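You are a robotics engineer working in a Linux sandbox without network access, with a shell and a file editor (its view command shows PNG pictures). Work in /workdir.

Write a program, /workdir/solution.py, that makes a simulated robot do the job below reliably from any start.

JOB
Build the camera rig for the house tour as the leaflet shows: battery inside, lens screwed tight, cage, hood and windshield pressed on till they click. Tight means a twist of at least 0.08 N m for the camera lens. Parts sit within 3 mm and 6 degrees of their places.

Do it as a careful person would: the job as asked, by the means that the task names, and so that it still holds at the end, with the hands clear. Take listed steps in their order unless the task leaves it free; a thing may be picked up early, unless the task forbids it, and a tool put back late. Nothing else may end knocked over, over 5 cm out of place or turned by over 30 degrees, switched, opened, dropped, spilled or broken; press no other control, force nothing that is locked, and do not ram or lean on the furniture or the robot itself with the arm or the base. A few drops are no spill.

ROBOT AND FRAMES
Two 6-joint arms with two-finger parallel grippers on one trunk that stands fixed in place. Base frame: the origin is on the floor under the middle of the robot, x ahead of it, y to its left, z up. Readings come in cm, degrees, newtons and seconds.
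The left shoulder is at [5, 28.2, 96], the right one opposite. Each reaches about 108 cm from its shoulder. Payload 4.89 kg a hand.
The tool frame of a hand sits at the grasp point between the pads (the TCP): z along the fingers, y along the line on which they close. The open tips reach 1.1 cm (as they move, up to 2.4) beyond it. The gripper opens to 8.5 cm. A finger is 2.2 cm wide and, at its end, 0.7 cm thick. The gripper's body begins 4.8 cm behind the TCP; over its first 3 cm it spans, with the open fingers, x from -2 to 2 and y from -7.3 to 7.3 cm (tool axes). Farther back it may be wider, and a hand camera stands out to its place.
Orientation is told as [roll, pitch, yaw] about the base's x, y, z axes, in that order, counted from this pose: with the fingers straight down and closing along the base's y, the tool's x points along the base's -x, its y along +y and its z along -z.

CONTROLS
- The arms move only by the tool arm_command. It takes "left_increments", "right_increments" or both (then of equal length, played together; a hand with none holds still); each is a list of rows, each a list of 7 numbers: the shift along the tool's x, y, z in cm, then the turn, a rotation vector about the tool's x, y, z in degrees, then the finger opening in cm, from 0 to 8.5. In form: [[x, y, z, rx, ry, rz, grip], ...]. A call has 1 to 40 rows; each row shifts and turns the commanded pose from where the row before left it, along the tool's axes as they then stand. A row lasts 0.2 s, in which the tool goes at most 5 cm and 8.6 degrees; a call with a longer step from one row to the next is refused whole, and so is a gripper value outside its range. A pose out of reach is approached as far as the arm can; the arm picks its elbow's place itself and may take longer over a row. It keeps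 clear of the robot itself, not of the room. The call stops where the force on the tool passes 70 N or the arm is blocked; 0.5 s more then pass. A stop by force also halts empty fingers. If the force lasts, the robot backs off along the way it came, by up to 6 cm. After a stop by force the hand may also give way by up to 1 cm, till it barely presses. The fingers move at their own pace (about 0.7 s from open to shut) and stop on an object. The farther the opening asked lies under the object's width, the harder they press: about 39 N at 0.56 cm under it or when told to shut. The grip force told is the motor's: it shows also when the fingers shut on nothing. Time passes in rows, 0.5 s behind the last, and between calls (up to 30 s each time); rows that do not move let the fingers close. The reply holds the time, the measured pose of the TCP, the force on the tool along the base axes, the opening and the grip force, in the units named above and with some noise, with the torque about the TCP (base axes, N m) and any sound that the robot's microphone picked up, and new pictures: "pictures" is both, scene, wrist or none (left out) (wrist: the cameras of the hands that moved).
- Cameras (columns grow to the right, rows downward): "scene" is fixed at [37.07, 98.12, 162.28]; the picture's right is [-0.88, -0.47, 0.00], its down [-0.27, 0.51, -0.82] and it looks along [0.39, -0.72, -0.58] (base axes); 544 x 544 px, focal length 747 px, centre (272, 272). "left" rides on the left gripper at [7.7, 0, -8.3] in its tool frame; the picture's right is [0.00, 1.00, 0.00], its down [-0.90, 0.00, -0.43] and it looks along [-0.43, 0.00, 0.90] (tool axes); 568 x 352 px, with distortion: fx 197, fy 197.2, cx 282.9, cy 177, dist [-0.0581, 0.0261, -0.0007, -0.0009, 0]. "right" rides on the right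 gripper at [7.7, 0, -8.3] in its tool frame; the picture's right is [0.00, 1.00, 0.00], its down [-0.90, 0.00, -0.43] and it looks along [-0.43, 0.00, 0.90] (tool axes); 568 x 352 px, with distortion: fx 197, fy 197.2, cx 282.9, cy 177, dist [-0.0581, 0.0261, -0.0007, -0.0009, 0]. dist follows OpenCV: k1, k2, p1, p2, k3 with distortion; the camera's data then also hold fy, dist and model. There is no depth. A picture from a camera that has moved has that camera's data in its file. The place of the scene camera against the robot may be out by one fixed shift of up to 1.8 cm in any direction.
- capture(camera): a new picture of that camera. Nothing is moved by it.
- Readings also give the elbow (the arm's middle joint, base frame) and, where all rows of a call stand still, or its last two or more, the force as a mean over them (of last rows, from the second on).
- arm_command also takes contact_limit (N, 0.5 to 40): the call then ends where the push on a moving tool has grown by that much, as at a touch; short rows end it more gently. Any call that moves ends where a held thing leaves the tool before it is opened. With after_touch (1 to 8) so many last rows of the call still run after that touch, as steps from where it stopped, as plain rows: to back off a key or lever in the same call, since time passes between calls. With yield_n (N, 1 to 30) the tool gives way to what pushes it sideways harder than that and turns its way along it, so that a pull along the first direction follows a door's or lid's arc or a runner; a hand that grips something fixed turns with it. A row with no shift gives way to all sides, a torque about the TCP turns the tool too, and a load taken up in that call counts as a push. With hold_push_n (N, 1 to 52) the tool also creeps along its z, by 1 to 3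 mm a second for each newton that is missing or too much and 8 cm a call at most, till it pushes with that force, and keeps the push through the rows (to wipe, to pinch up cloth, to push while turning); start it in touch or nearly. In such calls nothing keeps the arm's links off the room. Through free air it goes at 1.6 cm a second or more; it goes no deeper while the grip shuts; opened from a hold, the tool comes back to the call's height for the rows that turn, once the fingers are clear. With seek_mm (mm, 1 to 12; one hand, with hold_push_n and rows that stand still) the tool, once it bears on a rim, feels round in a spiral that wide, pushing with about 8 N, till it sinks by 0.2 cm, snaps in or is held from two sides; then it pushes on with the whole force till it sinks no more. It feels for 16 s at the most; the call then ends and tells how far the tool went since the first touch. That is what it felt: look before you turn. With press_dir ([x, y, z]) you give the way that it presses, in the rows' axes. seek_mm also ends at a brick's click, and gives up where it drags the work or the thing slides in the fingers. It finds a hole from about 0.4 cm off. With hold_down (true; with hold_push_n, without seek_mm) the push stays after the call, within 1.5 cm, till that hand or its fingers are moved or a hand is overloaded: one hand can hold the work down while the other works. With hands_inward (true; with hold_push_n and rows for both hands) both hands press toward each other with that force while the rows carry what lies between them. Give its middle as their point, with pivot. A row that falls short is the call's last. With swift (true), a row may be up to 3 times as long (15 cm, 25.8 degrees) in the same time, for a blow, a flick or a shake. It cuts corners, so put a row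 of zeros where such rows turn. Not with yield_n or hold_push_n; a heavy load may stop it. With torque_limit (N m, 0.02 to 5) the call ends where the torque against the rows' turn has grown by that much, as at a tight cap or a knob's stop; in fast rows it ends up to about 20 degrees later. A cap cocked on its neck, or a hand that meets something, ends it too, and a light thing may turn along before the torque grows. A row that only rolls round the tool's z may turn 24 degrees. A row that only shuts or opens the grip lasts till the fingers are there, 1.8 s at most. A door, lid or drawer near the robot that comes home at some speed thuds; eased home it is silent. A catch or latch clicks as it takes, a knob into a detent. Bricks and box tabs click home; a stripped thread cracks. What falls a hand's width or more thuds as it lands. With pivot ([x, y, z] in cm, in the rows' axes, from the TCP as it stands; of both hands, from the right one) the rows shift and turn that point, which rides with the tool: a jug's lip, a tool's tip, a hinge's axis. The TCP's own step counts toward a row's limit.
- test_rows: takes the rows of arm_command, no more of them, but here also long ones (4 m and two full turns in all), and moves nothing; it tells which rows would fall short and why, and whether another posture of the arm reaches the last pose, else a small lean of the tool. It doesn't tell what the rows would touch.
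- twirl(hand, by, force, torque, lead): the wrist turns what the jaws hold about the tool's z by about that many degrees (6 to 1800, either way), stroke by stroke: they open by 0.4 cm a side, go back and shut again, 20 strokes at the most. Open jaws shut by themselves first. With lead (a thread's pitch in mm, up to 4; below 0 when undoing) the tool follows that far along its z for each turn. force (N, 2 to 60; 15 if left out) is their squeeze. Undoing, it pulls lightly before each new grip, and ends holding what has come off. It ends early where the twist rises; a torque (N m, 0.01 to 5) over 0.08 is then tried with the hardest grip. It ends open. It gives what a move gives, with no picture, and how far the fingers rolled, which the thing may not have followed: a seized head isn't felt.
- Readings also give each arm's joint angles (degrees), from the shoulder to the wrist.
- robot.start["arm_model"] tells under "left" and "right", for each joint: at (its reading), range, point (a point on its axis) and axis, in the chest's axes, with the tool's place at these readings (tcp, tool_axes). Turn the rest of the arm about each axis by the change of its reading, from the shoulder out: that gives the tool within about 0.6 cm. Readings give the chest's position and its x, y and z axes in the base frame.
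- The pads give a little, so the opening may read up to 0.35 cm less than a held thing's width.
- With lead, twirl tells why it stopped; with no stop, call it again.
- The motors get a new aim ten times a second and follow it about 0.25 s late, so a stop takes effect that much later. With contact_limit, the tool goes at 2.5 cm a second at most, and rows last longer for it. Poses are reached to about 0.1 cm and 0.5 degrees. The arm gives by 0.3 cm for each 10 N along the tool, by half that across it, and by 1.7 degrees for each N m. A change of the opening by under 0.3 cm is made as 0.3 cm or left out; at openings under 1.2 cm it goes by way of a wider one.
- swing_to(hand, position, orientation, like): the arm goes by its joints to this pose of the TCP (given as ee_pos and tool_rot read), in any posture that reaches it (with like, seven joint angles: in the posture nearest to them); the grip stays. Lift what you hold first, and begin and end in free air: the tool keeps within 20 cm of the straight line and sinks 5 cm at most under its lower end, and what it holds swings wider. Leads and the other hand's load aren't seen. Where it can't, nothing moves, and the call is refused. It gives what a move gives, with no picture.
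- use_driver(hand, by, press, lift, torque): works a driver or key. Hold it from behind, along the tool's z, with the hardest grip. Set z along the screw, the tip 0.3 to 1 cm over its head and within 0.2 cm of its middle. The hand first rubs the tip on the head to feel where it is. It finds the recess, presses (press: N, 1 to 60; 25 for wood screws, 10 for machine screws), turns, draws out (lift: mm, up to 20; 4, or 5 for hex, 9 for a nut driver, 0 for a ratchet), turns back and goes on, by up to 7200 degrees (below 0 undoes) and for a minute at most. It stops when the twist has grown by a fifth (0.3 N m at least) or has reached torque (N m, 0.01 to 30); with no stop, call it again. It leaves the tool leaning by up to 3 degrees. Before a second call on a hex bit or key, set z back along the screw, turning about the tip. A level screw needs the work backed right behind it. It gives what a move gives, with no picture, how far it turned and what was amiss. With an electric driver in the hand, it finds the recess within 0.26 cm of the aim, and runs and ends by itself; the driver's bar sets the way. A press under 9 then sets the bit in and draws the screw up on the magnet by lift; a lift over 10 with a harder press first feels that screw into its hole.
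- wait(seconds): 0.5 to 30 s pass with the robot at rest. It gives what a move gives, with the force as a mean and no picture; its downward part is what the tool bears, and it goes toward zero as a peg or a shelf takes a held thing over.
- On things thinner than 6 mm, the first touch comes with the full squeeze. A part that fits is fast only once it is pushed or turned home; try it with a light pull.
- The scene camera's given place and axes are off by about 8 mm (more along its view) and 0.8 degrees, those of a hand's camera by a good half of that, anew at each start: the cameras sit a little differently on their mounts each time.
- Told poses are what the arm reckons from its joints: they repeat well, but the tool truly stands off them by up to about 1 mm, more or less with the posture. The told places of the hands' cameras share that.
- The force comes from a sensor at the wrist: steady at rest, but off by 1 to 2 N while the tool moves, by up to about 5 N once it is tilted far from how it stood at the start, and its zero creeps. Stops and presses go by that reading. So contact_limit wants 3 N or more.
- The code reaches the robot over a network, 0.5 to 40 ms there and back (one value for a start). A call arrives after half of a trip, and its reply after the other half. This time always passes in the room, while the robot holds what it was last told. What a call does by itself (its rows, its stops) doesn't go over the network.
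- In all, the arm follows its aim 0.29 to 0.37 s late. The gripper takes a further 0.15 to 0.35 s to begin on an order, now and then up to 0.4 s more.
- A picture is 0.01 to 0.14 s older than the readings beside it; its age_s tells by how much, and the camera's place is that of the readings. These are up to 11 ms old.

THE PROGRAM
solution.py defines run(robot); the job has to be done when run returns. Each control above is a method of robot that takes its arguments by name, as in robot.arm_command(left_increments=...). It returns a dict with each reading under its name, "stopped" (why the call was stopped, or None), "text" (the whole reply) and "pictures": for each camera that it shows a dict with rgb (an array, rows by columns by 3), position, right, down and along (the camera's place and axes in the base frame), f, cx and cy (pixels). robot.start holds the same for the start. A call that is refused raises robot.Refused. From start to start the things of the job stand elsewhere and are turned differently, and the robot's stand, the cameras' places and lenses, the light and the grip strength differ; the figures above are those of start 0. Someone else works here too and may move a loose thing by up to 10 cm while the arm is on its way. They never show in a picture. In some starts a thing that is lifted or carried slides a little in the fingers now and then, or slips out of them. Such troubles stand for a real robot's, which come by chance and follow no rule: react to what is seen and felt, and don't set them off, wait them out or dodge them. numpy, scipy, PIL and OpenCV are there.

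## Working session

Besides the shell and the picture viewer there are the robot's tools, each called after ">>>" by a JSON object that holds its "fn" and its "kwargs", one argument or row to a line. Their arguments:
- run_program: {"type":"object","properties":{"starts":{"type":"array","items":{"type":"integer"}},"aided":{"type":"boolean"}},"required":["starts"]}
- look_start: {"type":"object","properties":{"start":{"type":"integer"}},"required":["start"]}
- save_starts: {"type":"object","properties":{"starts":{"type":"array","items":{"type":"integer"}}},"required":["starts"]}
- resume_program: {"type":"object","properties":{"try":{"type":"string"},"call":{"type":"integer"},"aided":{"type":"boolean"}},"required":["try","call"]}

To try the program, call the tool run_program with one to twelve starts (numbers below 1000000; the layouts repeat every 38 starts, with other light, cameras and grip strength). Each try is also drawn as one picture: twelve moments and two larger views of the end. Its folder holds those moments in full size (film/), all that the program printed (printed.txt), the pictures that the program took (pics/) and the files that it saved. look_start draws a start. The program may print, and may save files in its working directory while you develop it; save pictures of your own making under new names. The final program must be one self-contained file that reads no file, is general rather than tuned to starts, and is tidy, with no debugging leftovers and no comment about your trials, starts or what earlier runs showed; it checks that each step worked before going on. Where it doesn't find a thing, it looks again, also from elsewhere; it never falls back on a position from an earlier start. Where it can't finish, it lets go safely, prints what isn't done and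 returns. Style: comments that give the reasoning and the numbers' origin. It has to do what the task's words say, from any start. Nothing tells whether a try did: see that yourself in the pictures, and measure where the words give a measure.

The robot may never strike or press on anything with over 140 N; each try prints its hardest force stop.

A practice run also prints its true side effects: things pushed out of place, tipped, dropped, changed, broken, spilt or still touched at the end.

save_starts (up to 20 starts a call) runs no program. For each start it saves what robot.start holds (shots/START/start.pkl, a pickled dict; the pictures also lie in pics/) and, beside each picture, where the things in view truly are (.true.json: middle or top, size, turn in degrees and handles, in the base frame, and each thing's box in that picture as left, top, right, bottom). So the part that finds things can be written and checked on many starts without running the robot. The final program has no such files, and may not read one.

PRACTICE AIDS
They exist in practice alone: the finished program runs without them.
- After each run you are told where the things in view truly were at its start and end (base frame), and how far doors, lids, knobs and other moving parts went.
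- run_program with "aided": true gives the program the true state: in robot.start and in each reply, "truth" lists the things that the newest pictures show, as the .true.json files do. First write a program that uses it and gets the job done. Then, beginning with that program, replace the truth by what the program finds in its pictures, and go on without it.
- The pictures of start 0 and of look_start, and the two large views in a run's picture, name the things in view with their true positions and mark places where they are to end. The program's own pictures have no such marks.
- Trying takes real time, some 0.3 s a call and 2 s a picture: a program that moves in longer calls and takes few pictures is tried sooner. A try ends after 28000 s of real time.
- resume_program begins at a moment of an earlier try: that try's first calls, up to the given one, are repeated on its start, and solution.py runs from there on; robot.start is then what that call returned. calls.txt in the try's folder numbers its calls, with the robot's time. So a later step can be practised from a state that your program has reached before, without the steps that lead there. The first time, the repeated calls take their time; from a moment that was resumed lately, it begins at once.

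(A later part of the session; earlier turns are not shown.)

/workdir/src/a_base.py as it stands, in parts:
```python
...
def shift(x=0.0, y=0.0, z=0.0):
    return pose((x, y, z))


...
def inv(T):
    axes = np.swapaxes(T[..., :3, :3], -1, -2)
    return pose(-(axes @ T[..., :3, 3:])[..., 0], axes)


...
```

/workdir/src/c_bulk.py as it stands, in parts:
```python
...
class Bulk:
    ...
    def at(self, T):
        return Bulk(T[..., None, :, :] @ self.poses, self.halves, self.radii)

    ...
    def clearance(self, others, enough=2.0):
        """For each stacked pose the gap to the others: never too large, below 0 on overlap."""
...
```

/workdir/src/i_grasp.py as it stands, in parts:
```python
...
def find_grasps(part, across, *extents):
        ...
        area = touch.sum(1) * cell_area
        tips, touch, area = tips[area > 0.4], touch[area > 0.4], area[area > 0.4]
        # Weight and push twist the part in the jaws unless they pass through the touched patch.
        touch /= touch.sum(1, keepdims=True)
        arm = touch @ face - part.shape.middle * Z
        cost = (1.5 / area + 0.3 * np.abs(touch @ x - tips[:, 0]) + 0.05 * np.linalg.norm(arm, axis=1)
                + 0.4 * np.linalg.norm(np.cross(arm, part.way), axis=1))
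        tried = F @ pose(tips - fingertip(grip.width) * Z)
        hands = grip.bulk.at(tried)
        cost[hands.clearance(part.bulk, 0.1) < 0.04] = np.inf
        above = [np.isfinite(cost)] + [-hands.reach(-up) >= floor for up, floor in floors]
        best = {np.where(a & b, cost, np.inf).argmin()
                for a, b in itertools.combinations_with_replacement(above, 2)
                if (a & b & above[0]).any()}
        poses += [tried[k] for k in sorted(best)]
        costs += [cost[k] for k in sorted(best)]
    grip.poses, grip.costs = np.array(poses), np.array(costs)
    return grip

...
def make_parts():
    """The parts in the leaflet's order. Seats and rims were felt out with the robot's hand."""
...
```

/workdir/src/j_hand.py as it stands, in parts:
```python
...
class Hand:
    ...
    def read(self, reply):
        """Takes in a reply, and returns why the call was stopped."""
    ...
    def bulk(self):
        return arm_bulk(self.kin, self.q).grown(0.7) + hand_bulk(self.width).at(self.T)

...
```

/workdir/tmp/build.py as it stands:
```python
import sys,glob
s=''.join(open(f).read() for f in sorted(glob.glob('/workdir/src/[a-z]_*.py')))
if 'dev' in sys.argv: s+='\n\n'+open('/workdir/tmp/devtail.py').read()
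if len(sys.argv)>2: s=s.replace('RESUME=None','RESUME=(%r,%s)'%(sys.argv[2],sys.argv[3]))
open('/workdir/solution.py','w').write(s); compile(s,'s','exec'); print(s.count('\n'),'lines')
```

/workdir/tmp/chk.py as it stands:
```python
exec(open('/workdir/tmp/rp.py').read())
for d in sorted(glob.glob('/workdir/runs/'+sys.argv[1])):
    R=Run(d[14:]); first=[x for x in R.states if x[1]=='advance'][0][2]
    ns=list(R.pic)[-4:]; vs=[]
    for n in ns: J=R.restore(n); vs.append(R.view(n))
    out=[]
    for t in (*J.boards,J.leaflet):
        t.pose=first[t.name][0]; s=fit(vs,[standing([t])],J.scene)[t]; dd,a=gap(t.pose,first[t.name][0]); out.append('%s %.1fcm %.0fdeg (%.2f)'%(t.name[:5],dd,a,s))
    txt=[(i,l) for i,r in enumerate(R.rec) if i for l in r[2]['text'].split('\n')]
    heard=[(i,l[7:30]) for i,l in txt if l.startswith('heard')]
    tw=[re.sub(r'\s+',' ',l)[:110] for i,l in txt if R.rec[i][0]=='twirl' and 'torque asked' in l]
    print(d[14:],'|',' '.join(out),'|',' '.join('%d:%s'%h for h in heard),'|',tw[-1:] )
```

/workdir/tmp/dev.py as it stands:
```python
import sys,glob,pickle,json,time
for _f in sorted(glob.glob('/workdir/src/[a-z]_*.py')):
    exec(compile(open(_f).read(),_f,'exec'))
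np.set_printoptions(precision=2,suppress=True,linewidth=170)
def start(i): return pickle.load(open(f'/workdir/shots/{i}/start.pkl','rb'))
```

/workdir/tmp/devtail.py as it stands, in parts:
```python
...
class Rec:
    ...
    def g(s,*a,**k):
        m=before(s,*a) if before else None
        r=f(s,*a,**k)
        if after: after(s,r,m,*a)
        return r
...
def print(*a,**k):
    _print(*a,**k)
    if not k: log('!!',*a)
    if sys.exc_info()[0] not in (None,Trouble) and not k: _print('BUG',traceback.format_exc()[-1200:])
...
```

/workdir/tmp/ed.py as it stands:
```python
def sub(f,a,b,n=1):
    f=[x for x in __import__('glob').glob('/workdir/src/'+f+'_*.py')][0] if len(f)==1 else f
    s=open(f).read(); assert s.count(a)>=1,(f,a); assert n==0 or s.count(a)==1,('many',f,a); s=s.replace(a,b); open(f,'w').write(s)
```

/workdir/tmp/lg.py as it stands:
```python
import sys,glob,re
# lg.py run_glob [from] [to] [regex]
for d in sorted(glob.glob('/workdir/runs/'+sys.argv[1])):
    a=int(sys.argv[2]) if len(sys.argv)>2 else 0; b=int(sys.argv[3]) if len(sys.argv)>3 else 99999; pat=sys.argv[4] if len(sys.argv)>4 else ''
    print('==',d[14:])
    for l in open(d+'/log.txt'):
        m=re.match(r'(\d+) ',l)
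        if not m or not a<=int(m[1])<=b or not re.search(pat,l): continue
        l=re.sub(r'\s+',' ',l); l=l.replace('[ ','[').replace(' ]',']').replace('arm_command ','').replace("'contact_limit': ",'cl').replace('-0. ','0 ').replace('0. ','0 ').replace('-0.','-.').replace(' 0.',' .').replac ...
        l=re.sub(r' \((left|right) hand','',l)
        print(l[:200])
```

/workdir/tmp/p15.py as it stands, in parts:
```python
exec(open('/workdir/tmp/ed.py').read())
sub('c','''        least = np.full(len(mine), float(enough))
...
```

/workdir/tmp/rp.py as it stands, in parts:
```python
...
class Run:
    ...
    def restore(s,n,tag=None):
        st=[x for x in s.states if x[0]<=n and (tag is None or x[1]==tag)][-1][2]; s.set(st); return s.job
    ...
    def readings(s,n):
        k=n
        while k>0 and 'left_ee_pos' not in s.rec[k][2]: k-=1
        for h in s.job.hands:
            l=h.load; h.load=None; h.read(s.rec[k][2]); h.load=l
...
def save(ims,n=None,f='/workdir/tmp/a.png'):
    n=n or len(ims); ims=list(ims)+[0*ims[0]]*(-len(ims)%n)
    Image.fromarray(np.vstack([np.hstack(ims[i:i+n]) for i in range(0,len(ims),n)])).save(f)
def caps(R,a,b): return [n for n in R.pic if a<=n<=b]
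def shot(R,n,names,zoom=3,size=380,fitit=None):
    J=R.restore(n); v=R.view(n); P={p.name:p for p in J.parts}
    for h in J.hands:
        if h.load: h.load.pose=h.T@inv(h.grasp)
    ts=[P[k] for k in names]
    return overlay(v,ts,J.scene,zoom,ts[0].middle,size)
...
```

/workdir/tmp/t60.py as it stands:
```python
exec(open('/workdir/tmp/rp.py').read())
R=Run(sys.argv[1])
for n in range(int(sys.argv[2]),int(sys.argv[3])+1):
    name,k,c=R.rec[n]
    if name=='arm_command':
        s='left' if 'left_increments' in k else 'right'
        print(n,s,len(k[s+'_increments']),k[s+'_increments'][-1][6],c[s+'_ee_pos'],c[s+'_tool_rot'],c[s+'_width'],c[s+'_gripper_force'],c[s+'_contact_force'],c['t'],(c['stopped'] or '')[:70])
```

>>> {"fn": "run_program", "kwargs": {
  "starts": [138,105,106,107,108,109],
  "aided": false
}}

```text
start 138: the program ran to its end; ended at 1646 s after 712 calls; force stops 0; side effects: none; picture: runs/053_start138/film.png
truly, at the start (base frame, cm): tripod grip middle [86.2, -0.5, 79.0], turned -117.0 degrees; battery pack middle [96.6, 25.0, 77.9], turned -95.0 degrees; video camera middle [71.0, 18.5, 76.4], turned 113.0 degrees; video light middle [85.4, -24.5, 78.0], turned 164.0 degrees; light filter middle [78.9, -38.0, 77.4], turned -90.0 degrees; microphone middle [100.6, -18.4, 78.0], turned -89.0 degrees; camera cage middle [77.3, 33.9, 77.4], turned -164.0 degrees; camera lens middle [85.9, -17.6, 76.1], turned -115.0 degrees; lens hood middle [70.8, -19.7, 75.0], turned 132.0 degrees; foam windshield middle [72.8, -46.6, 75.7], turned 161.0 degrees; parts board middle [85.2, 27.4, 75.0], turned -88.0 degrees; parts board middle [86.0, -30.5, 75.2], turned -90.0 degrees
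truly, at the end (base frame, cm): tripod grip middle [79.9, 0.4, 79.0], turned -89.0 degrees; video camera middle [77.6, 0.4, 89.0], turned -89.0 degrees; video light middle [77.7, -6.5, 89.4], turned -89.0 degrees; light filter middle [76.7, -6.4, 91.4], turned 91.0 degrees; microphone middle [77.8, 7.1, 90.3], turned -48.0 degrees; camera cage middle [77.8, 0.4, 85.4], turned -89.0 degrees; camera lens middle [74.8, 0.4, 89.6], turned -89.0 degrees; lens hood middle [72.9, 0.4, 89.6], turned -89.0 degrees; foam windshield middle [77.8, 7.1, 93.3], turned -22.0 degrees
truly, parts that move: green mailer left front ear turns from 90 (shut) to 0 (open) degrees: -0 at the start, -0 to -0 on the way, -0 at the end; green mailer front wall turns from 90 (shut) to 0 (open) degrees: 0 at the start, 0 to 0 on the way, 0 at the end; green mailer left inner wall turns from 90 (shut) to 0 (open) degrees: 0 at the start, 0 to 0 on the way, 0 at the end; green mailer left wall top turns from 90 (shut) to 0 (open) degrees: 0 at the start, 0 to 0 on the way, 0 at the end; green mailer left outer wall turns from 90 (shut) to 0 (open) degrees: -0 at the start, -0 to -0 on the way, -0 at the end; green mailer right front ear turns from 90 (shut) to 0 (open) degrees: -0 at the start, -0 to -0 on the way, -0 at the end
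Looking again, since the camera seems no longer to be where it was.
Looking again, since the light has slipped out of the right hand.
Looking again, since the fingers did not close on the light as they should.
Looking again, since the fingers did not close on the light as they should.
Looking again, since the fingers did not close on the light as they should.
Looking again, since the filter has slipped out of the right hand.
Looking again, since the windshield has slipped out of the right hand.
Done.
calls 712 1584s cpu 265s 663 MB

start 105: the program ran to its end; ended at 1093 s after 467 calls; force stops 0; side effects: none; picture: runs/053_start105/film.png
truly, at the start (base frame, cm): tripod grip middle [80.1, 14.8, 79.0], turned -96.0 degrees; battery pack middle [95.6, 31.0, 77.1], turned -102.0 degrees; video camera middle [69.8, 47.8, 76.6], turned 16.0 degrees; video light middle [66.6, -20.8, 78.0], turned -114.0 degrees; light filter middle [73.7, -26.6, 77.4], turned -71.0 degrees; microphone middle [87.4, -24.9, 78.8], turned 41.0 degrees; camera cage middle [84.1, 48.9, 77.4], turned 78.0 degrees; camera lens middle [67.8, -28.4, 76.1], turned -167.0 degrees; lens hood middle [87.4, -3.3, 75.5], turned -5.0 degrees; foam windshield middle [70.0, -8.6, 77.6], turned -15.0 degrees; parts board middle [78.7, 43.7, 75.0], turned -99.0 degrees; parts board middle [78.0, -17.2, 75.2], turned -71.0 degrees
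truly, at the end (base frame, cm): tripod grip middle [78.8, 8.3, 79.0], turned -89.0 degrees; video camera middle [76.5, 8.3, 89.0], turned -89.0 degrees; video light middle [76.7, 1.4, 89.4], turned -89.0 degrees; light filter middle [75.7, 1.4, 91.4], turned -89.0 degrees; microphone middle [76.6, 15.0, 90.3], turned 56.0 degrees; camera cage middle [76.7, 8.3, 85.4], turned -89.0 degrees; camera lens middle [73.7, 8.2, 89.6], turned 91.0 degrees; lens hood middle [71.8, 8.1, 89.6], turned 91.0 degrees; foam windshield middle [76.6, 15.0, 93.3], turned -1.0 degrees; parts board middle [78.7, 43.7, 75.0], turned -99.0 degrees
Looking again, since the battery and the tripod are not seen as they should be.
Looking again, since the windshield has slipped out of the left hand.
Done.
calls 467 1202s cpu 186s 544 MB

start 106: the program ran to its end; ended at 995 s after 409 calls; force stops 0; side effects: none; picture: runs/053_start106/film.png
truly, at the start (base frame, cm): tripod grip middle [79.5, 6.9, 79.0], turned -113.0 degrees; battery pack middle [79.4, 32.1, 77.9], turned -172.0 degrees; video camera middle [83.4, 49.0, 76.4], turned 92.0 degrees; video light middle [101.2, -17.6, 77.2], turned 9.0 degrees; light filter middle [76.8, -28.4, 77.4], turned -85.0 degrees; microphone middle [89.7, -38.3, 75.1], turned -178.0 degrees; camera cage middle [94.1, 27.4, 77.4], turned 178.0 degrees; camera lens middle [71.1, -24.1, 76.3], turned 24.0 degrees; lens hood middle [93.6, -32.5, 75.5], turned 76.0 degrees; foam windshield middle [81.0, -8.8, 77.6], turned -9.0 degrees; parts board middle [83.3, -20.4, 75.2], turned -85.0 degrees
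truly, at the end (base frame, cm): tripod grip middle [81.8, 3.1, 79.0], turned -90.0 degrees; video camera middle [79.5, 3.2, 89.0], turned -90.0 degrees; video light middle [79.5, -3.8, 89.4], turned -91.0 degrees; light filter middle [78.6, -3.7, 91.4], turned -91.0 degrees; microphone middle [79.7, 9.8, 90.3], turned -71.0 degrees; camera cage middle [79.7, 3.1, 85.4], turned -90.0 degrees; camera lens middle [76.6, 3.2, 89.6], turned 90.0 degrees; lens hood middle [74.7, 3.1, 89.6], turned 90.0 degrees; foam windshield middle [79.7, 9.8, 93.3], turned -34.0 degrees
Looking again, since the filter seems no longer to be where it was.
Done.
calls 409 1094s cpu 174s 553 MB

start 107: the program ran to its end; ended at 1179 s after 477 calls; force stops 0; side effects: none; picture: runs/053_start107/film.png
truly, at the start (base frame, cm): tripod grip middle [79.4, 5.9, 79.0], turned -175.0 degrees; battery pack middle [82.1, 16.7, 75.2], turned -23.0 degrees; video camera middle [94.3, 27.0, 76.3], turned 96.0 degrees; video light middle [96.4, -26.6, 75.4], turned -13.0 degrees; light filter middle [73.9, -33.0, 77.4], turned -90.0 degrees; microphone middle [80.9, -42.2, 75.1], turned -5.0 degrees; camera cage middle [87.8, 40.3, 77.4], turned 152.0 degrees; camera lens middle [65.4, -14.0, 75.5], turned 9.0 degrees; lens hood middle [80.2, -18.1, 75.8], turned 39.0 degrees; foam windshield middle [91.7, -34.7, 77.6], turned 11.0 degrees; parts board middle [79.6, 31.9, 75.0], turned -88.0 degrees; parts board middle [81.0, -25.5, 75.2], turned -90.0 degrees
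truly, at the end (base frame, cm): tripod grip middle [78.7, 0.0, 79.0], turned -89.0 degrees; video camera middle [76.4, 0.0, 89.0], turned -89.0 degrees; video light middle [76.4, -6.9, 89.4], turned -89.0 degrees; light filter middle [75.4, -6.8, 91.4], turned -89.0 degrees; microphone middle [76.5, 6.7, 90.3], turned 15.0 degrees; camera cage middle [76.6, 0.0, 85.4], turned -89.0 degrees; lens hood middle [71.6, 0.0, 89.6], turned 91.0 degrees; foam windshield middle [76.5, 6.7, 93.3], turned -33.0 degrees
Looking again, since the fingers did not close on the lens as they should.
Looking again, since the hood has slipped out of the right hand.
Done.
calls 477 1296s cpu 236s 581 MB

start 108: the program ran to its end; ended at 1583 s after 663 calls; force stops 0; side effects: none; picture: runs/053_start108/film.png
truly, at the start (base frame, cm): tripod grip middle [77.9, 0.8, 79.0], turned 172.0 degrees; battery pack middle [81.7, 19.8, 77.9], turned -75.0 degrees; video camera middle [65.5, 36.5, 75.8], turned -14.0 degrees; video light middle [66.8, -42.6, 77.2], turned -95.0 degrees; light filter middle [73.9, -38.0, 77.4], turned -90.0 degrees; microphone middle [78.5, -47.3, 75.1], turned -2.0 degrees; camera cage middle [90.4, 37.1, 77.4], turned 94.0 degrees; camera lens middle [95.3, -35.7, 75.5], turned -57.0 degrees; lens hood middle [65.7, -20.0, 75.0], turned -83.0 degrees; foam windshield middle [65.5, -26.9, 76.9], turned 163.0 degrees; parts board middle [83.2, 27.4, 75.0], turned -79.0 degrees; parts board middle [81.0, -30.5, 75.2], turned -90.0 degrees
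truly, at the end (base frame, cm): tripod grip middle [78.6, 0.0, 79.0], turned -89.0 degrees; video camera middle [76.3, 0.0, 89.0], turned -89.0 degrees; video light middle [76.4, -7.0, 89.4], turned -90.0 degrees; light filter middle [75.4, -6.9, 91.4], turned -90.0 degrees; microphone middle [76.5, 6.6, 90.3], turned 18.0 degrees; camera cage middle [76.5, -0.1, 85.4], turned -89.0 degrees; camera lens middle [73.5, -0.1, 89.6], turned 92.0 degrees; lens hood middle [71.5, -0.1, 89.6], turned 91.0 degrees; foam windshield middle [76.5, 6.6, 93.3], turned -15.0 degrees
Looking again, since the cage has slipped out of the left hand.
Looking again, since the cage has slipped out of the left hand.
Looking again, since the lens has slipped out of the right hand.
Looking again, since the fingers did not close on the hood as they should.
Looking again, since the filter seems no longer to be where it was.
Done.
calls 663 1562s cpu 295s 628 MB

start 109: the program ran to its end; ended at 828 s after 331 calls; force stops 0; side effects: none; picture: runs/053_start109/film.png
truly, at the start (base frame, cm): tripod grip middle [73.2, -0.3, 79.0], turned -103.0 degrees; battery pack middle [68.3, 26.5, 77.9], turned -140.0 degrees; video camera middle [75.8, 44.0, 76.3], turned 93.0 degrees; video light middle [91.4, -16.3, 78.0], turned -123.0 degrees; light filter middle [75.8, -34.8, 77.4], turned -86.0 degrees; microphone middle [65.5, -20.1, 78.0], turned -179.0 degrees; camera cage middle [89.6, 36.0, 77.4], turned 128.0 degrees; camera lens middle [82.2, -15.9, 76.3], turned 121.0 degrees; lens hood middle [69.5, -37.8, 75.5], turned 116.0 degrees; foam windshield middle [71.9, -20.8, 77.6], turned 145.0 degrees; parts board middle [82.3, -26.7, 75.2], turned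 -86.0 degrees; parts board middle [80.5, 30.3, 75.0], turned -89.0 degrees
truly, at the end (base frame, cm): tripod grip middle [78.8, 0.3, 79.0], turned -90.0 degrees; video camera middle [76.5, 0.3, 89.0], turned -90.0 degrees; video light middle [76.5, -6.7, 89.4], turned -90.0 degrees; light filter middle [75.6, -6.6, 91.4], turned 90.0 degrees; microphone middle [76.7, 6.9, 90.3], turned -40.0 degrees; camera cage middle [76.7, 0.3, 85.4], turned -90.0 degrees; camera lens middle [73.7, 0.3, 89.6], turned 90.0 degrees; lens hood middle [71.7, 0.3, 89.6], turned 91.0 degrees; foam windshield middle [76.7, 6.9, 93.3], turned 102.0 degrees
Done.
calls 331 952s cpu 137s 435 MB
```

```bash
cd /workdir; python tmp/chk.py '053*'
```

```text
053_start105 | left  0.1cm 0deg (0.87) right 0.1cm 0deg (0.89) leafl 0.0cm 0deg (0.96) | 151:snap 243:snap 359:thud 451:snap | ['stopped: the twist at the wrist rose to the torque asked for']
053_start106 | left  0.1cm 0deg (0.92) right 0.1cm 0deg (0.90) leafl 0.1cm 0deg (0.97) | 90:snap 188:snap 392:snap | ['stopped: the twist at the wrist rose to the torque asked for']
053_start107 | left  0.0cm 0deg (0.94) right 0.1cm 0deg (0.89) leafl 0.1cm 0deg (0.97) | 100:snap 232:thud 304:snap 456:snap | ['stopped: the twist at the wrist rose to the torque asked for']
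053_start108 | left  0.0cm 0deg (0.88) right 0.1cm 0deg (0.89) leafl 0.1cm 0deg (0.96) | 81:thud 214:snap 453:snap 644:snap | ['stopped: the twist at the wrist rose to the torque asked for']
053_start109 | left  0.1cm 0deg (0.92) right 0.1cm 0deg (0.87) leafl 0.1cm 0deg (0.97) | 96:snap 188:snap 316:snap | ['stopped: the twist at the wrist rose to the torque asked for']
053_start138 | left  0.1cm 0deg (0.90) right 0.2cm 0deg (0.89) leafl 0.1cm 0deg (0.97) | 95:snap 238:snap 258:thud 614:thud, thud 697:snap | ['stopped: the twist at the wrist rose to the torque asked for']
```

View /workdir/runs/053_start138/film.png

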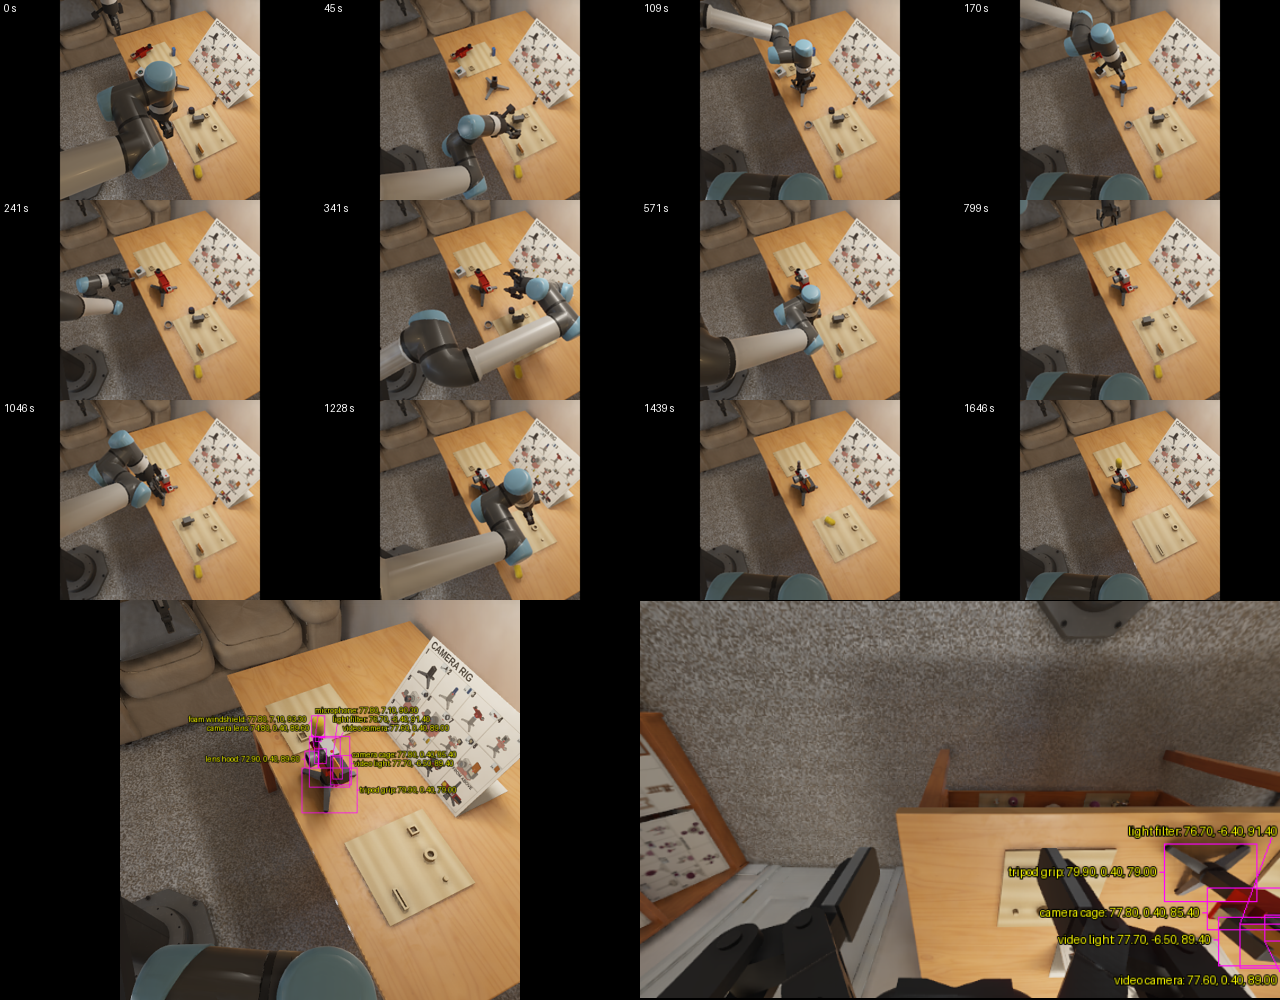

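```bash
cd /workdir; python tmp/lg.py 053_start138 250 610 'find|!!|plan|>|confirm|closed|load' | cut -c1-190; python tmp/lg.py 053_start105 40 125 'find|!!|plan|>|confirm|closed|load|SEAT' | cut -c1-190; grep -il "mailer" shots/*/*.json shots/*/*/*.json 2>/dev/null | head
```

```text
== 053_start138
252 confirm [-.06 .06 -.01 .11 .08 -.06] .71 
256 closed light 2.2 
257 plan light right held final 851s 
258 > r {} [-.4, -.4, .4] [heard: thud, row 8): the held thing left the tool; the commanded pose is now the measured one] 
259 !! Looking again, since the light has slipped out of the right hand. 
303 find light .82 [80.94 -23.19 77.47] [-1. 0 .] 
303 plan light left w2.2 lean 45 final 935s 
307 confirm [-.04 .08 -.33 .57 .08 .01] .82 
313 !! Looking again, since the fingers did not close on the light as they should. 
358 plan light left w2.2 lean 45 final 1014s 
362 confirm [-.03 .05 -.41 .14 -.11 .09] .82 
368 !! Looking again, since the fingers did not close on the light as they should. 
413 find light .87 [80.82 -23.03 77.48] [-1. 0 .] 
413 plan light left w2.2 lean 45 final 1089s 
417 confirm [-.03 .06 -.26 .48 .1 .04] .85 
423 !! Looking again, since the fingers did not close on the light as they should. 
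463 find light .87 [80.8 -23.11 77.42] [-1. 0 .] 
463 plan light left w2.2 lean 60 final 1164s 
467 confirm [.01 .13 .09 0 .08 -.08] .92 
471 closed light 2.16 
472 plan light left held final 1177s 
476 load [-.05 .04 -.01 -.23 -.02 .13] .72 host [0 .03 -.05 -.01 .03 -.04] .87 rel [-.11 .06 4.6 -.47 -.18 .29] 
479 load [-.06 .02 -.01 .11 .38 .66] .87 host [-.03 .04 -.06 0 .04 .12] .83 rel [-.05 -.03 1.94 -.36 .16 .85] 
481 > l {cl7} [1.2, -1.4, 2.4] [row 20] 
485 plan filter right w0.3 lean 4 final 1204s 
489 confirm [.04 -.04 .01 3.45 -.98 .05] .66 
493 closed filter .28 
494 > r {cl15} [-.2, -.1, -.3] [row 5): the held thing left the tool; the commanded pose is now the measured one] 
495 !! Looking again, since the filter has slipped out of the right hand. 
545 find filter .78 [79.2 -38.02 77.37] [-.01 .08 1.] 
545 plan filter right w0.3 lean 5 final 1285s 
548 confirm [.11 -.05 .03 -4.54 -.4 -.02] .62 
548 plan filter right w0.3 lean 0 final 1293s 
550 confirm [-.02 -.29 .01 0 0 .] .89 
554 closed filter .32 
555 plan filter right held final 1301s 
561 load [.09 .12 .07 .47 .03 -.2] .75 host [0 -.01 -.06 .02 0 -.51] .73 rel [.12 .16 7. .45 .36 .3] 
564 load [-.03 .15 -.05 .55 -.26 -.27] .84 host [0 .02 -.07 .01 -.01 -.5] .71 rel [.03 .05 4.28 .75 -.25 .05] 
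566 > r {cl7} [.5, .1, 1.6] [row 37] 
570 plan microphone right w1.6 lean 30 final 1336s 
576 confirm [.1 -.03 .01 -.05 .08 3.21] .82 
580 closed microphone 1.6 
581 plan microphone right held final 1349s 
585 load [-.01 -.12 -.02 -.07 -1.64 .] .67 host [.01 -.04 -.02 .02 -.02 -.12] .75 rel [0 -.21 4.71 -.05 -1.76 -.] 
589 load [-.5 .04 -.01 .82 9.38 .01] .64 host [0 -.02 -.02 .02 .02 -.19] .75 rel [-.53 .15 2.18 .7 9.35 .] 
592 > r {cl7} [-.6, -.9, 1.0] [row 9] 
596 load [.36 -.03 .17 -.8 -7.88 -.01] .68 host [-.01 -.02 -.02 .02 .01 -.16] .73 rel [.39 -.08 2.34 -.94 -8.28 .] 
598 > r {cl7} [-.8, .2, .9] [row 21] 
602 plan windshield right w3.4 lean 25 final 1393s 
608 confirm [.06 .04 .04 .14 -1.93 2.36] .71 
== 053_start105
41 load [-.02 0 -.02 0 -.01 -.] .89 
43 > l {cl3.5} [.3, .1, -3.1] [row 9] 
46 plan battery left w1.8 lean 0 final 180s 
49 confirm [.03 -.05 0 -.02 .08 1.1] .94 
53 closed battery 1.8 
54 plan battery left held final 192s 
60 load [.15 .01 .11 -.26 -.18 .56] .88 host [-.01 -.07 .05 .01 -.01 .51] .07 rel [.24 .14 7.85 -.33 -.15 .72] 
61 !! Looking again, since the battery and the tripod are not seen as they should be. 
78 find tripod .79 [81.38 17.49 79.2] [0 0 1.] 
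86 load [.02 0 -.16 0 -.4 -.] .88 
88 > l {cl3.5} [-.2, .1, .6] [row 9] 
91 plan tripod left w3.0 lean 0 final 294s 
94 confirm [.11 -.14 0 0 .01 .05] .86 
98 closed tripod 3.01 
99 plan tripod left held final 307s 
101 load [.04 0 -.01 0 -.17 .] .90 
103 > l {cl3.5} [-.9, .3, -2.4] [row 9] 
106 plan battery left w1.8 lean 0 final 321s 
109 confirm [-.13 -.05 -.09 .12 -.13 -.3] .94 
113 closed battery 1.8 
114 plan battery left held final 336s 
118 load [-.03 0 .08 .35 .12 .4] .83 host [.02 -.01 .24 -.04 -.04 -.02] .86 rel [-.23 .15 7.56 .3 -.06 .38] 
121 load [.01 -.03 .04 .08 -.02 .12] .85 host [0 0 .03 0 -.02 .03] .84 rel [.01 -.07 5.19 -.01 -.02 .53] 
124 > l {cl10} [-.6, -.2, .8] [row 4] 
```

```bash
cd /workdir; python tmp/t60.py 053_start138 306 313 | cut -c1-200;  python tmp/t60.py 053_start138 416 423 | cut -c1-200; python tmp/t60.py 053_start138 466 472 | cut -c1-200; cat > tmp/t95.py <<'EOF'
exec(open('/workdir/tmp/rp.py').read())
R=Run('053_start138')
ims=[]
for n in (307,362,417,467):
    ims.append(shot(R,n,['light'],3,400))
save(ims,4)
for n in (311,471):
    J=R.restore(n); R.readings(n); L=J.parts[6]; print(inv(L.pose)@J.hands[0].T)
EOF
python tmp/t95.py
```

```text
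306 left 24 3.56 [72.76, -21.27, 83.09] [-0.4, -44.9, -15.5] 3.6 0.1 [1.7, 0.4, 2.0] 763.5 
308 left 1 3.56 [74.13, -21.56, 81.99] [-0.4, -45.0, -16.0] 3.6 0.0 [1.5, 0.8, 2.2] 764.9 
309 left 10 3.56 [77.54, -22.58, 78.58] [-0.4, -45.0, -16.0] 3.6 0.0 [1.6, 0.6, 2.5] 767.5 
310 left 3 3.56 [77.91, -22.64, 78.17] [-0.4, -45.0, -16.0] 3.6 0.0 [1.3, 0.8, 2.2] 768.8 
311 left 1 0.0 [77.91, -22.65, 78.16] [-0.5, -45.0, -16.0] 2.96 32.8 [1.2, 0.1, 2.3] 770.1 
312 left 1 3.56 [77.91, -22.65, 78.17] [-0.5, -45.0, -16.0] 3.52 0.0 [1.3, 0.7, 2.3] 771.3 
313 left 7 3.56 [73.14, -21.32, 83.14] [-0.5, -45.0, -15.9] 3.52 0.1 [2.2, 0.2, 1.6] 774.8 
416 left 24 3.56 [72.43, -22.2, 82.93] [-0.2, -44.4, -7.6] 3.56 0.1 [1.9, 0.9, 1.6] 999.0 
418 left 1 3.56 [73.79, -22.33, 81.93] [-0.4, -44.9, -8.0] 3.56 0.0 [1.2, 0.7, 1.9] 1000.4 
419 left 10 3.56 [77.18, -22.81, 78.4] [-0.4, -44.9, -8.0] 3.56 0.0 [1.6, 1.0, 2.5] 1003.1 
420 left 4 3.56 [77.6, -22.88, 77.94] [-0.4, -44.9, -8.0] 3.56 0.0 [1.6, 0.2, 2.0] 1004.5 
421 left 1 0.0 [77.6, -22.9, 77.95] [-0.5, -44.9, -7.9] 2.84 33.7 [1.4, 0.1, 2.3] 1006.0 
422 left 1 3.56 [77.6, -22.9, 77.95] [-0.5, -44.9, -7.9] 3.56 0.1 [2.0, 0.6, 1.9] 1007.3 
423 left 7 3.56 [72.72, -22.18, 82.96] [-0.5, -44.9, -7.9] 3.56 0.1 [2.0, 1.0, 1.4] 1010.7 
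466 left 32 3.56 [71.87, -22.71, 81.38] [0.0, 59.7, 174.9] 3.52 0.1 [2.3, 1.1, 2.4] 1113.5 
468 left 1 3.56 [73.07, -22.93, 80.54] [0.0, 59.7, 174.9] 3.52 0.1 [1.7, 1.2, 2.6] 1114.8 
469 left 10 3.56 [77.27, -23.23, 78.13] [0.0, 59.7, 174.9] 3.52 0.0 [1.7, 0.7, 2.2] 1117.4 
470 left 3 3.56 [77.82, -23.27, 77.84] [0.0, 59.7, 174.9] 3.52 0.0 [2.3, 1.2, 2.2] 1118.7 
471 left 1 0.0 [77.82, -23.26, 77.85] [0.0, 59.7, 174.9] 2.16 34.7 [2.4, 1.4, 2.8] 1120.2 
472 left 5 0.0 [77.81, -23.29, 80.79] [0.0, 59.7, 174.9] 2.16 34.6 [2.2, 0.8, 1.4] 1122.0 
[[ 0.71  0.    0.71 -0.68]
 [-0.   -1.    0.01  0.03]
 [ 0.71 -0.01 -0.71  6.28]
 [ 0.    0.    0.    1.  ]]
[[-0.87 -0.    0.5  -0.42]
 [-0.01  1.   -0.    0.16]
 [-0.5  -0.   -0.87  6.18]
 [ 0.    0.    0.    1.  ]]
```

View /workdir/tmp/a.png

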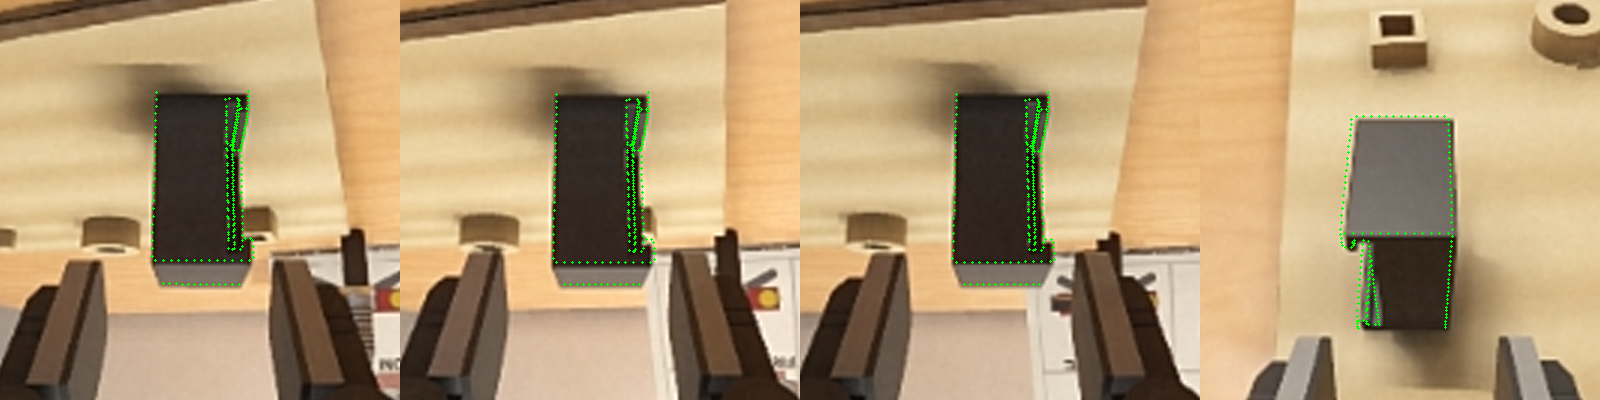

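```bash
cd /workdir/tmp; cat > t96.py <<'EOF'
from dev import *
import time
t0=time.time()
for p in make_parts():
    print(p.name,[(len(g.poses),round(g.costs.min(),2),round(np.median(g.costs),2)) for g in p.grips])
print(time.time()-t0)
EOF
python t96.py; cat > p16.py <<'EOF'
exec(open('/workdir/tmp/ed.py').read())
sub('i','''        hands = grip.bulk.at(tried)
        cost[hands.clearance(part.bulk, 0.1) < 0.04] = np.inf
''','''        for error in (-0.3, 0.3):       # the hand may come in this far to one side
            cost[grip.bulk.at(tried @ shift(error)).clearance(part.bulk, 0.1) < 0.04] = np.inf
        hands = grip.bulk.at(tried)
''')
EOF
python p16.py; python t96.py;  (timeout 570 python dry.py 0 1 2 3 4 5 6 7 8 9 10 11 > /tmp/d1.txt 2>&1 &  timeout 570 python dry.py 12 13 14 15 16 17 18 19 20 21 22 23 > /tmp/d2.txt 2>&1; wait); cat /tmp/d1.txt /tmp/d2.txt
```

```text
tripod [(45, np.float64(0.39), np.float64(0.43)), (46, np.float64(0.38), np.float64(0.42))]
battery [(117, np.float64(0.31), np.float64(1.0)), (120, np.float64(0.3), np.float64(0.71))]
cage [(92, np.float64(0.29), np.float64(0.34)), (60, np.float64(0.91), np.float64(1.85)), (104, np.float64(0.4), np.float64(0.64))]
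camera [(216, np.float64(0.32), np.float64(0.47)), (150, np.float64(0.48), np.float64(0.9))]
lens [(160, np.float64(0.57), np.float64(0.72))]
hood [(116, np.float64(0.8), np.float64(0.87))]
light [(32, np.float64(0.41), np.float64(0.74)), (202, np.float64(0.34), np.float64(0.72)), (83, np.float64(1.81), np.float64(2.08)), (83, np.float64(1.81), np.float64(2.08))]
filter [(108, np.float64(0.29), np.float64(0.35)), (8, np.float64(2.0), np.float64(2.0))]
microphone [(72, np.float64(0.45), np.float64(0.69)), (71, np.float64(0.44), np.float64(0.69))]
windshield [(100, np.float64(0.33), np.float64(0.54))]
18.44840931892395
tripod [(44, np.float64(0.39), np.float64(0.43)), (44, np.float64(0.38), np.float64(0.42))]
battery [(117, np.float64(0.31), np.float64(1.0)), (120, np.float64(0.3), np.float64(0.71))]
cage [(90, np.float64(0.29), np.float64(0.34)), (56, np.float64(1.2), np.float64(2.65)), (92, np.float64(0.44), np.float64(0.7))]
camera [(216, np.float64(0.32), np.float64(0.47)), (141, np.float64(0.63), np.float64(1.02))]
lens [(160, np.float64(0.57), np.float64(0.72))]
hood [(116, np.float64(0.8), np.float64(0.87))]
light [(22, np.float64(0.41), np.float64(1.12)), (202, np.float64(0.34), np.float64(0.72)), (83, np.float64(1.81), np.float64(2.08)), (83, np.float64(1.81), np.float64(2.08))]
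filter [(108, np.float64(0.29), np.float64(0.35)), (8, np.float64(2.0), np.float64(2.0))]
microphone [(67, np.float64(0.45), np.float64(0.71)), (65, np.float64(0.44), np.float64(0.7))]
windshield [(100, np.float64(0.33), np.float64(0.54))]
31.14675235748291
0 57s 131 DOWN(l tri 77,0 up[0 0 1] yaw-90) bat@0 cag@0 cam@30 DOWN(r len 71,-50 up[0 0 1] yaw-135) [roll 0.5] len@0 hoo@30 lig@0 fil@0 mic@0 win@0
1 17s 133 DOWN(r tri 77,0 up[0 0 1] yaw-90) bat@0 cag@0 cam@60 [roll 0.5] len@0 hoo@0 lig@15 fil@0 DOWN(r mic 88,-51 up[0 1 0] yaw165) mic@75 win@0
2 17s 134 DOWN(r tri 74,-2 up[0 0 1] yaw-90) bat@0 cag@15 cam@45 [roll 0.5] len@0 hoo@0 lig@0 fil@0 DOWN(r mic 79,-38 up[0 1 0] yaw45) mic@75 win@0
3 20s 132 DOWN(l tri 77,12 up[0 0 1] yaw-90) bat@0 cag@0 cam@60 [roll 0.5] len@0 hoo@0 DOWN(r lig 89,-35 up[0 0 1] yaw90) lig@0 fil@0 mic@15 win@30
4 23s 131 DOWN(l tri 77,0 up[0 0 1] yaw-90) bat@60^0.8 cag@0 cam@60 DOWN(r len 71,-47 up[0 0 1] yaw-75) [roll 0.5] len@0 hoo@0 lig@0 fil@0 mic@15 win@30
5 21s 136 DOWN(r tri 76,0 up[0 0 1] yaw-90) bat@0 cag@0 cam@75 DOWN(r len 74,-20 up[0 0 1] yaw75) [roll 0.5] len@0 hoo@0 lig@0 fil@0 mic@0 win@75
6 12s 125 DOWN(l tri 75,5 up[0 0 1] yaw-90) bat@0 cag@0 cam@60 [roll 0.7] len@0 hoo@0 lig@0 fil@0 mic@15 win@0
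7 17s 136 DOWN(l tri 76,0 up[0 0 1] yaw-90) bat@0 DOWN(l cag 78,34 up[0 0 1] yaw0) cag@0 cam@75 [roll 0.5] len@0 hoo@0 lig@0 fil@0 mic@0 win@0
8 12s 123 DOWN(l tri 76,0 up[0 0 1] yaw-90) bat@0 cag@0 cam@30 [roll 0.5] len@0 hoo@0 lig@0 fil@0 mic@0 win@15
9 11s 125 DOWN(r tri 76,0 up[0 0 1] yaw-90) bat@0 cag@0 cam@60 [roll 0.5] len@0 hoo@0 lig@0 fil@0 mic@0 win@15
10 10s 126 DOWN(r tri 76,0 up[0 0 1] yaw-90) bat@15 cag@0 cam@30 [roll 0.7] len@0 hoo@0 lig@0 fil@0 mic@0 win@0
11 10s 126 DOWN(r tri 77,0 up[0 0 1] yaw-90) bat@60^0.8 cag@30 cam@30 [roll 0.5] len@0 hoo@0 lig@15 fil@0 mic@0 win@75
12 47s 132 DOWN(l tri 77,1 up[0 0 1] yaw-90) bat@15 cag@0 cam@60 DOWN(r len 89,-48 up[0 0 1] yaw-105) [roll 0.5] len@0 hoo@0 lig@15 fil@0 mic@0 win@15
13 43s 135 DOWN(l tri 76,11 up[0 0 1] yaw-90) bat@60^0.8 cag@0 cam@60 DOWN(l len 89,30 up[0 0 1] yaw60) [roll 0.5] len@0 hoo@0 lig@0 fil@0 mic@15 win@75
14 11s 123 DOWN(l tri 76,0 up[0 0 1] yaw-90) bat@60^0.6 cag@0 cam@60 [roll 0.5] len@0 hoo@0 lig@15 fil@0 mic@0 win@0
15 10s 125 DOWN(r tri 77,1 up[0 0 1] yaw-90) bat@0 cag@0 cam@60 [roll 0.5] len@0 hoo@15 lig@0 fil@0 mic@30 win@15
16 12s 125 DOWN(l tri 76,0 up[0 0 1] yaw-90) bat@60^1.4 cag@0 cam@30 [roll 0.5] len@0 hoo@0 lig@0 fil@0 mic@15 win@60
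17 33s 145 DOWN(l tri 76,0 up[0 0 1] yaw-90) bat@0 DOWN(r cag 72,-47 up[0 0 1] yaw180) cag@0 DOWN(l cam 86,32 up[0 0 1] yaw0) cam@60 [roll 0.5] len@0 hoo@0 lig@0 fil@0 mic@0 win@15
18 44s 135 DOWN(l tri 71,12 up[0 0 1] yaw-90) bat@0 cag@15 cam@60 [roll 0.5] len@0 hoo@0 DOWN(r lig 80,-9 up[-1  0  0] yaw0) lig@60 fil@0 mic@15 win@15
19 12s 124 DOWN(l tri 76,0 up[0 0 1] yaw-90) bat@0 cag@0 cam@30 [roll 0.5] len@0 hoo@30 lig@0 fil@0 mic@0 win@30
20 11s 128 DOWN(r tri 76,0 up[0 0 1] yaw-90) bat@0 cag@0 cam@60 [roll 0.5] len@0 hoo@0 lig@0 fil@0 mic@0 win@15
21 28s 134 DOWN(l tri 70,4 up[0 0 1] yaw-105) bat@0 cag@0 cam@60 [roll 0.7] len@0 hoo@0 lig@0 fil@0 DOWN(l mic 86,23 up[0 1 0] yaw-15) mic@75 win@0
22 29s 142 DOWN(l tri 76,0 up[0 0 1] yaw-90) bat@0 cag@0 cam@60 [roll 0.5] len@0 hoo@0 lig@0 fil@0 DOWN(r mic 75,-26 up[0 1 0] yaw75) mic@75 DOWN(r win 81,-20 up[0 1 0] yaw-15) win@60
23 10s 125 DOWN(r tri 77,0 up[0 0 1] yaw-90) bat@15 cag@0 cam@60 [roll 0.5] len@0 hoo@0 lig@0 fil@0 mic@15 win@0
```

```bash
cd /workdir; python tmp/t60.py 053_start138 580 600 | cut -c1-200; cat > tmp/t95.py <<'EOF'
exec(open('/workdir/tmp/rp.py').read())
R=Run('053_start138')
ims=[]
for n in caps(R,583,597):
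    ims.append(shot(R,n,['microphone'],3,400))
print(caps(R,583,597))
save(ims[::2]+ims[1::2],3)
EOF
python tmp/t95.py
```

```text
580 right 1 0.0 [100.39, -18.68, 80.98] [0.1, -30.1, 16.6] 1.6 35.0 [-0.9, -0.4, -0.4] 1357.3 
581 right 5 0.0 [100.38, -18.67, 83.97] [0.1, -30.1, 16.6] 1.6 34.9 [-0.6, 0.3, -1.8] 1359.2 
582 right 23 0.0 [77.72, 6.61, 98.0] [0.1, -30.1, 57.2] 1.6 34.5 [-1.0, -0.5, -0.3] 1365.0 
583 left 17 8.5 [80.31, 13.26, 86.68] [16.0, 60.0, 81.2] 8.52 0.1 [0.8, -3.5, 0.7] 1369.4 
586 right 2 0.0 [77.8, 6.9, 95.36] [-0.1, -28.4, 57.3] 1.6 35.1 [-0.5, -0.5, -0.5] 1373.7 
587 right 1 0.0 [77.53, 6.9, 95.49] [-0.1, -28.4, 57.3] 1.6 34.8 [-1.2, -0.2, -0.7] 1374.6 
590 right 2 0.0 [77.18, 6.38, 95.53] [-0.5, -37.4, 57.4] 1.6 34.6 [-0.3, -0.5, -1.1] 1378.9 
591 right 1 0.0 [77.35, 6.27, 95.37] [-0.4, -37.9, 57.4] 1.6 34.5 [-0.3, -0.5, -0.5] 1379.7 
592 right 21 0.0 [77.27, 6.29, 94.81] [-0.4, -38.2, 57.5] 1.56 34.1 [-0.6, -0.9, 1.0] 1382.2 stopped in row 9 (right hand): the force on the tool changed by as muc
593 right 3 0.0 [77.28, 6.3, 95.38] [-0.5, -38.2, 57.5] 1.56 34.7 [-0.3, -0.4, -0.9] 1383.4 
594 right 1 0.0 [77.28, 6.3, 95.4] [-0.5, -38.2, 57.5] 1.56 34.9 [-0.4, -0.6, -0.8] 1384.3 
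597 right 2 0.0 [77.67, 6.81, 95.32] [0.2, -30.0, 57.4] 1.56 34.9 [-0.3, -0.7, -1.1] 1388.6 
598 right 21 0.0 [77.64, 6.82, 93.18] [0.2, -30.1, 57.5] 1.56 34.8 [-0.8, 0.2, 0.9] 1393.5 stopped in row 21 (right hand): the force on the tool changed by as mu
599 right 1 2.96 [77.64, 6.82, 93.17] [0.2, -30.1, 57.5] 2.96 0.0 [-0.8, -0.2, 0.1] 1394.8 
600 right 7 2.96 [75.77, 3.9, 99.24] [0.2, -30.1, 57.5] 2.96 0.0 [-0.7, 0.0, -0.7] 1398.2 
[584, 585, 588, 589, 595, 596]
```

View /workdir/tmp/a.png

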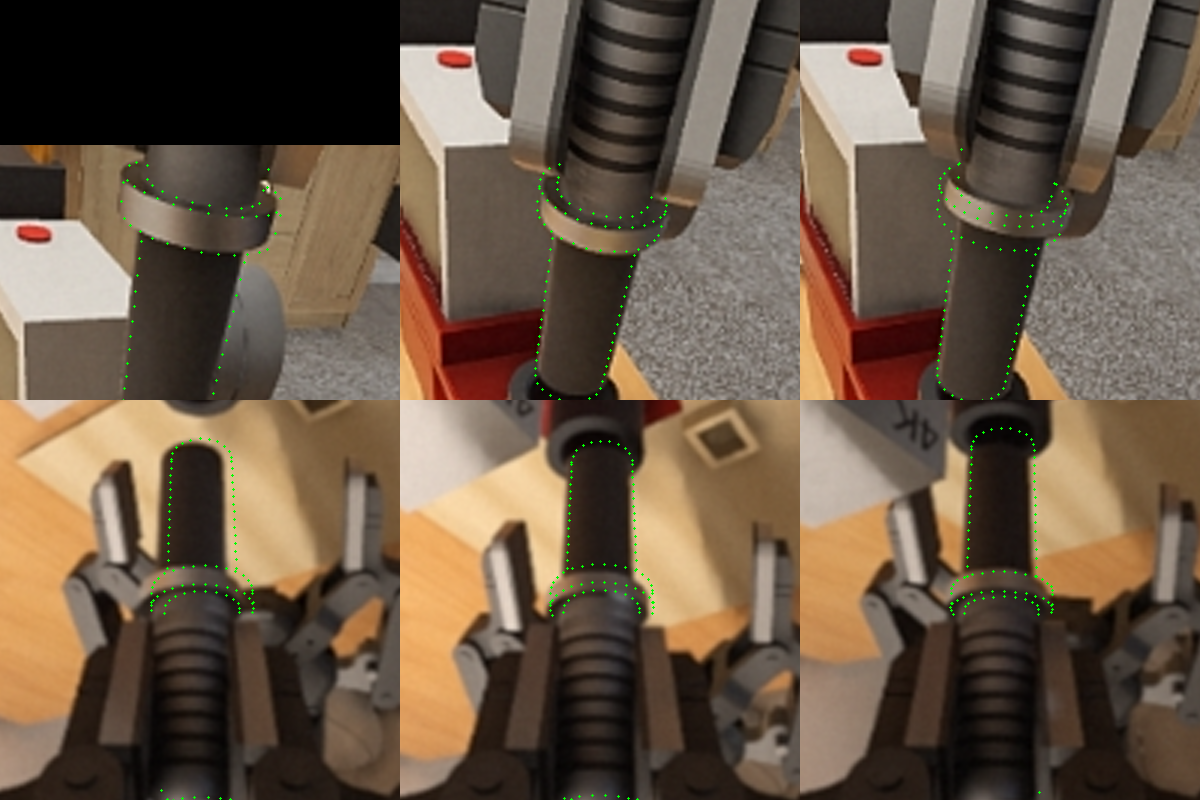

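```bash
cd /workdir; python tmp/build.py dev; cp -r src /tmp/src_bak2
```

```text
2639 lines
```

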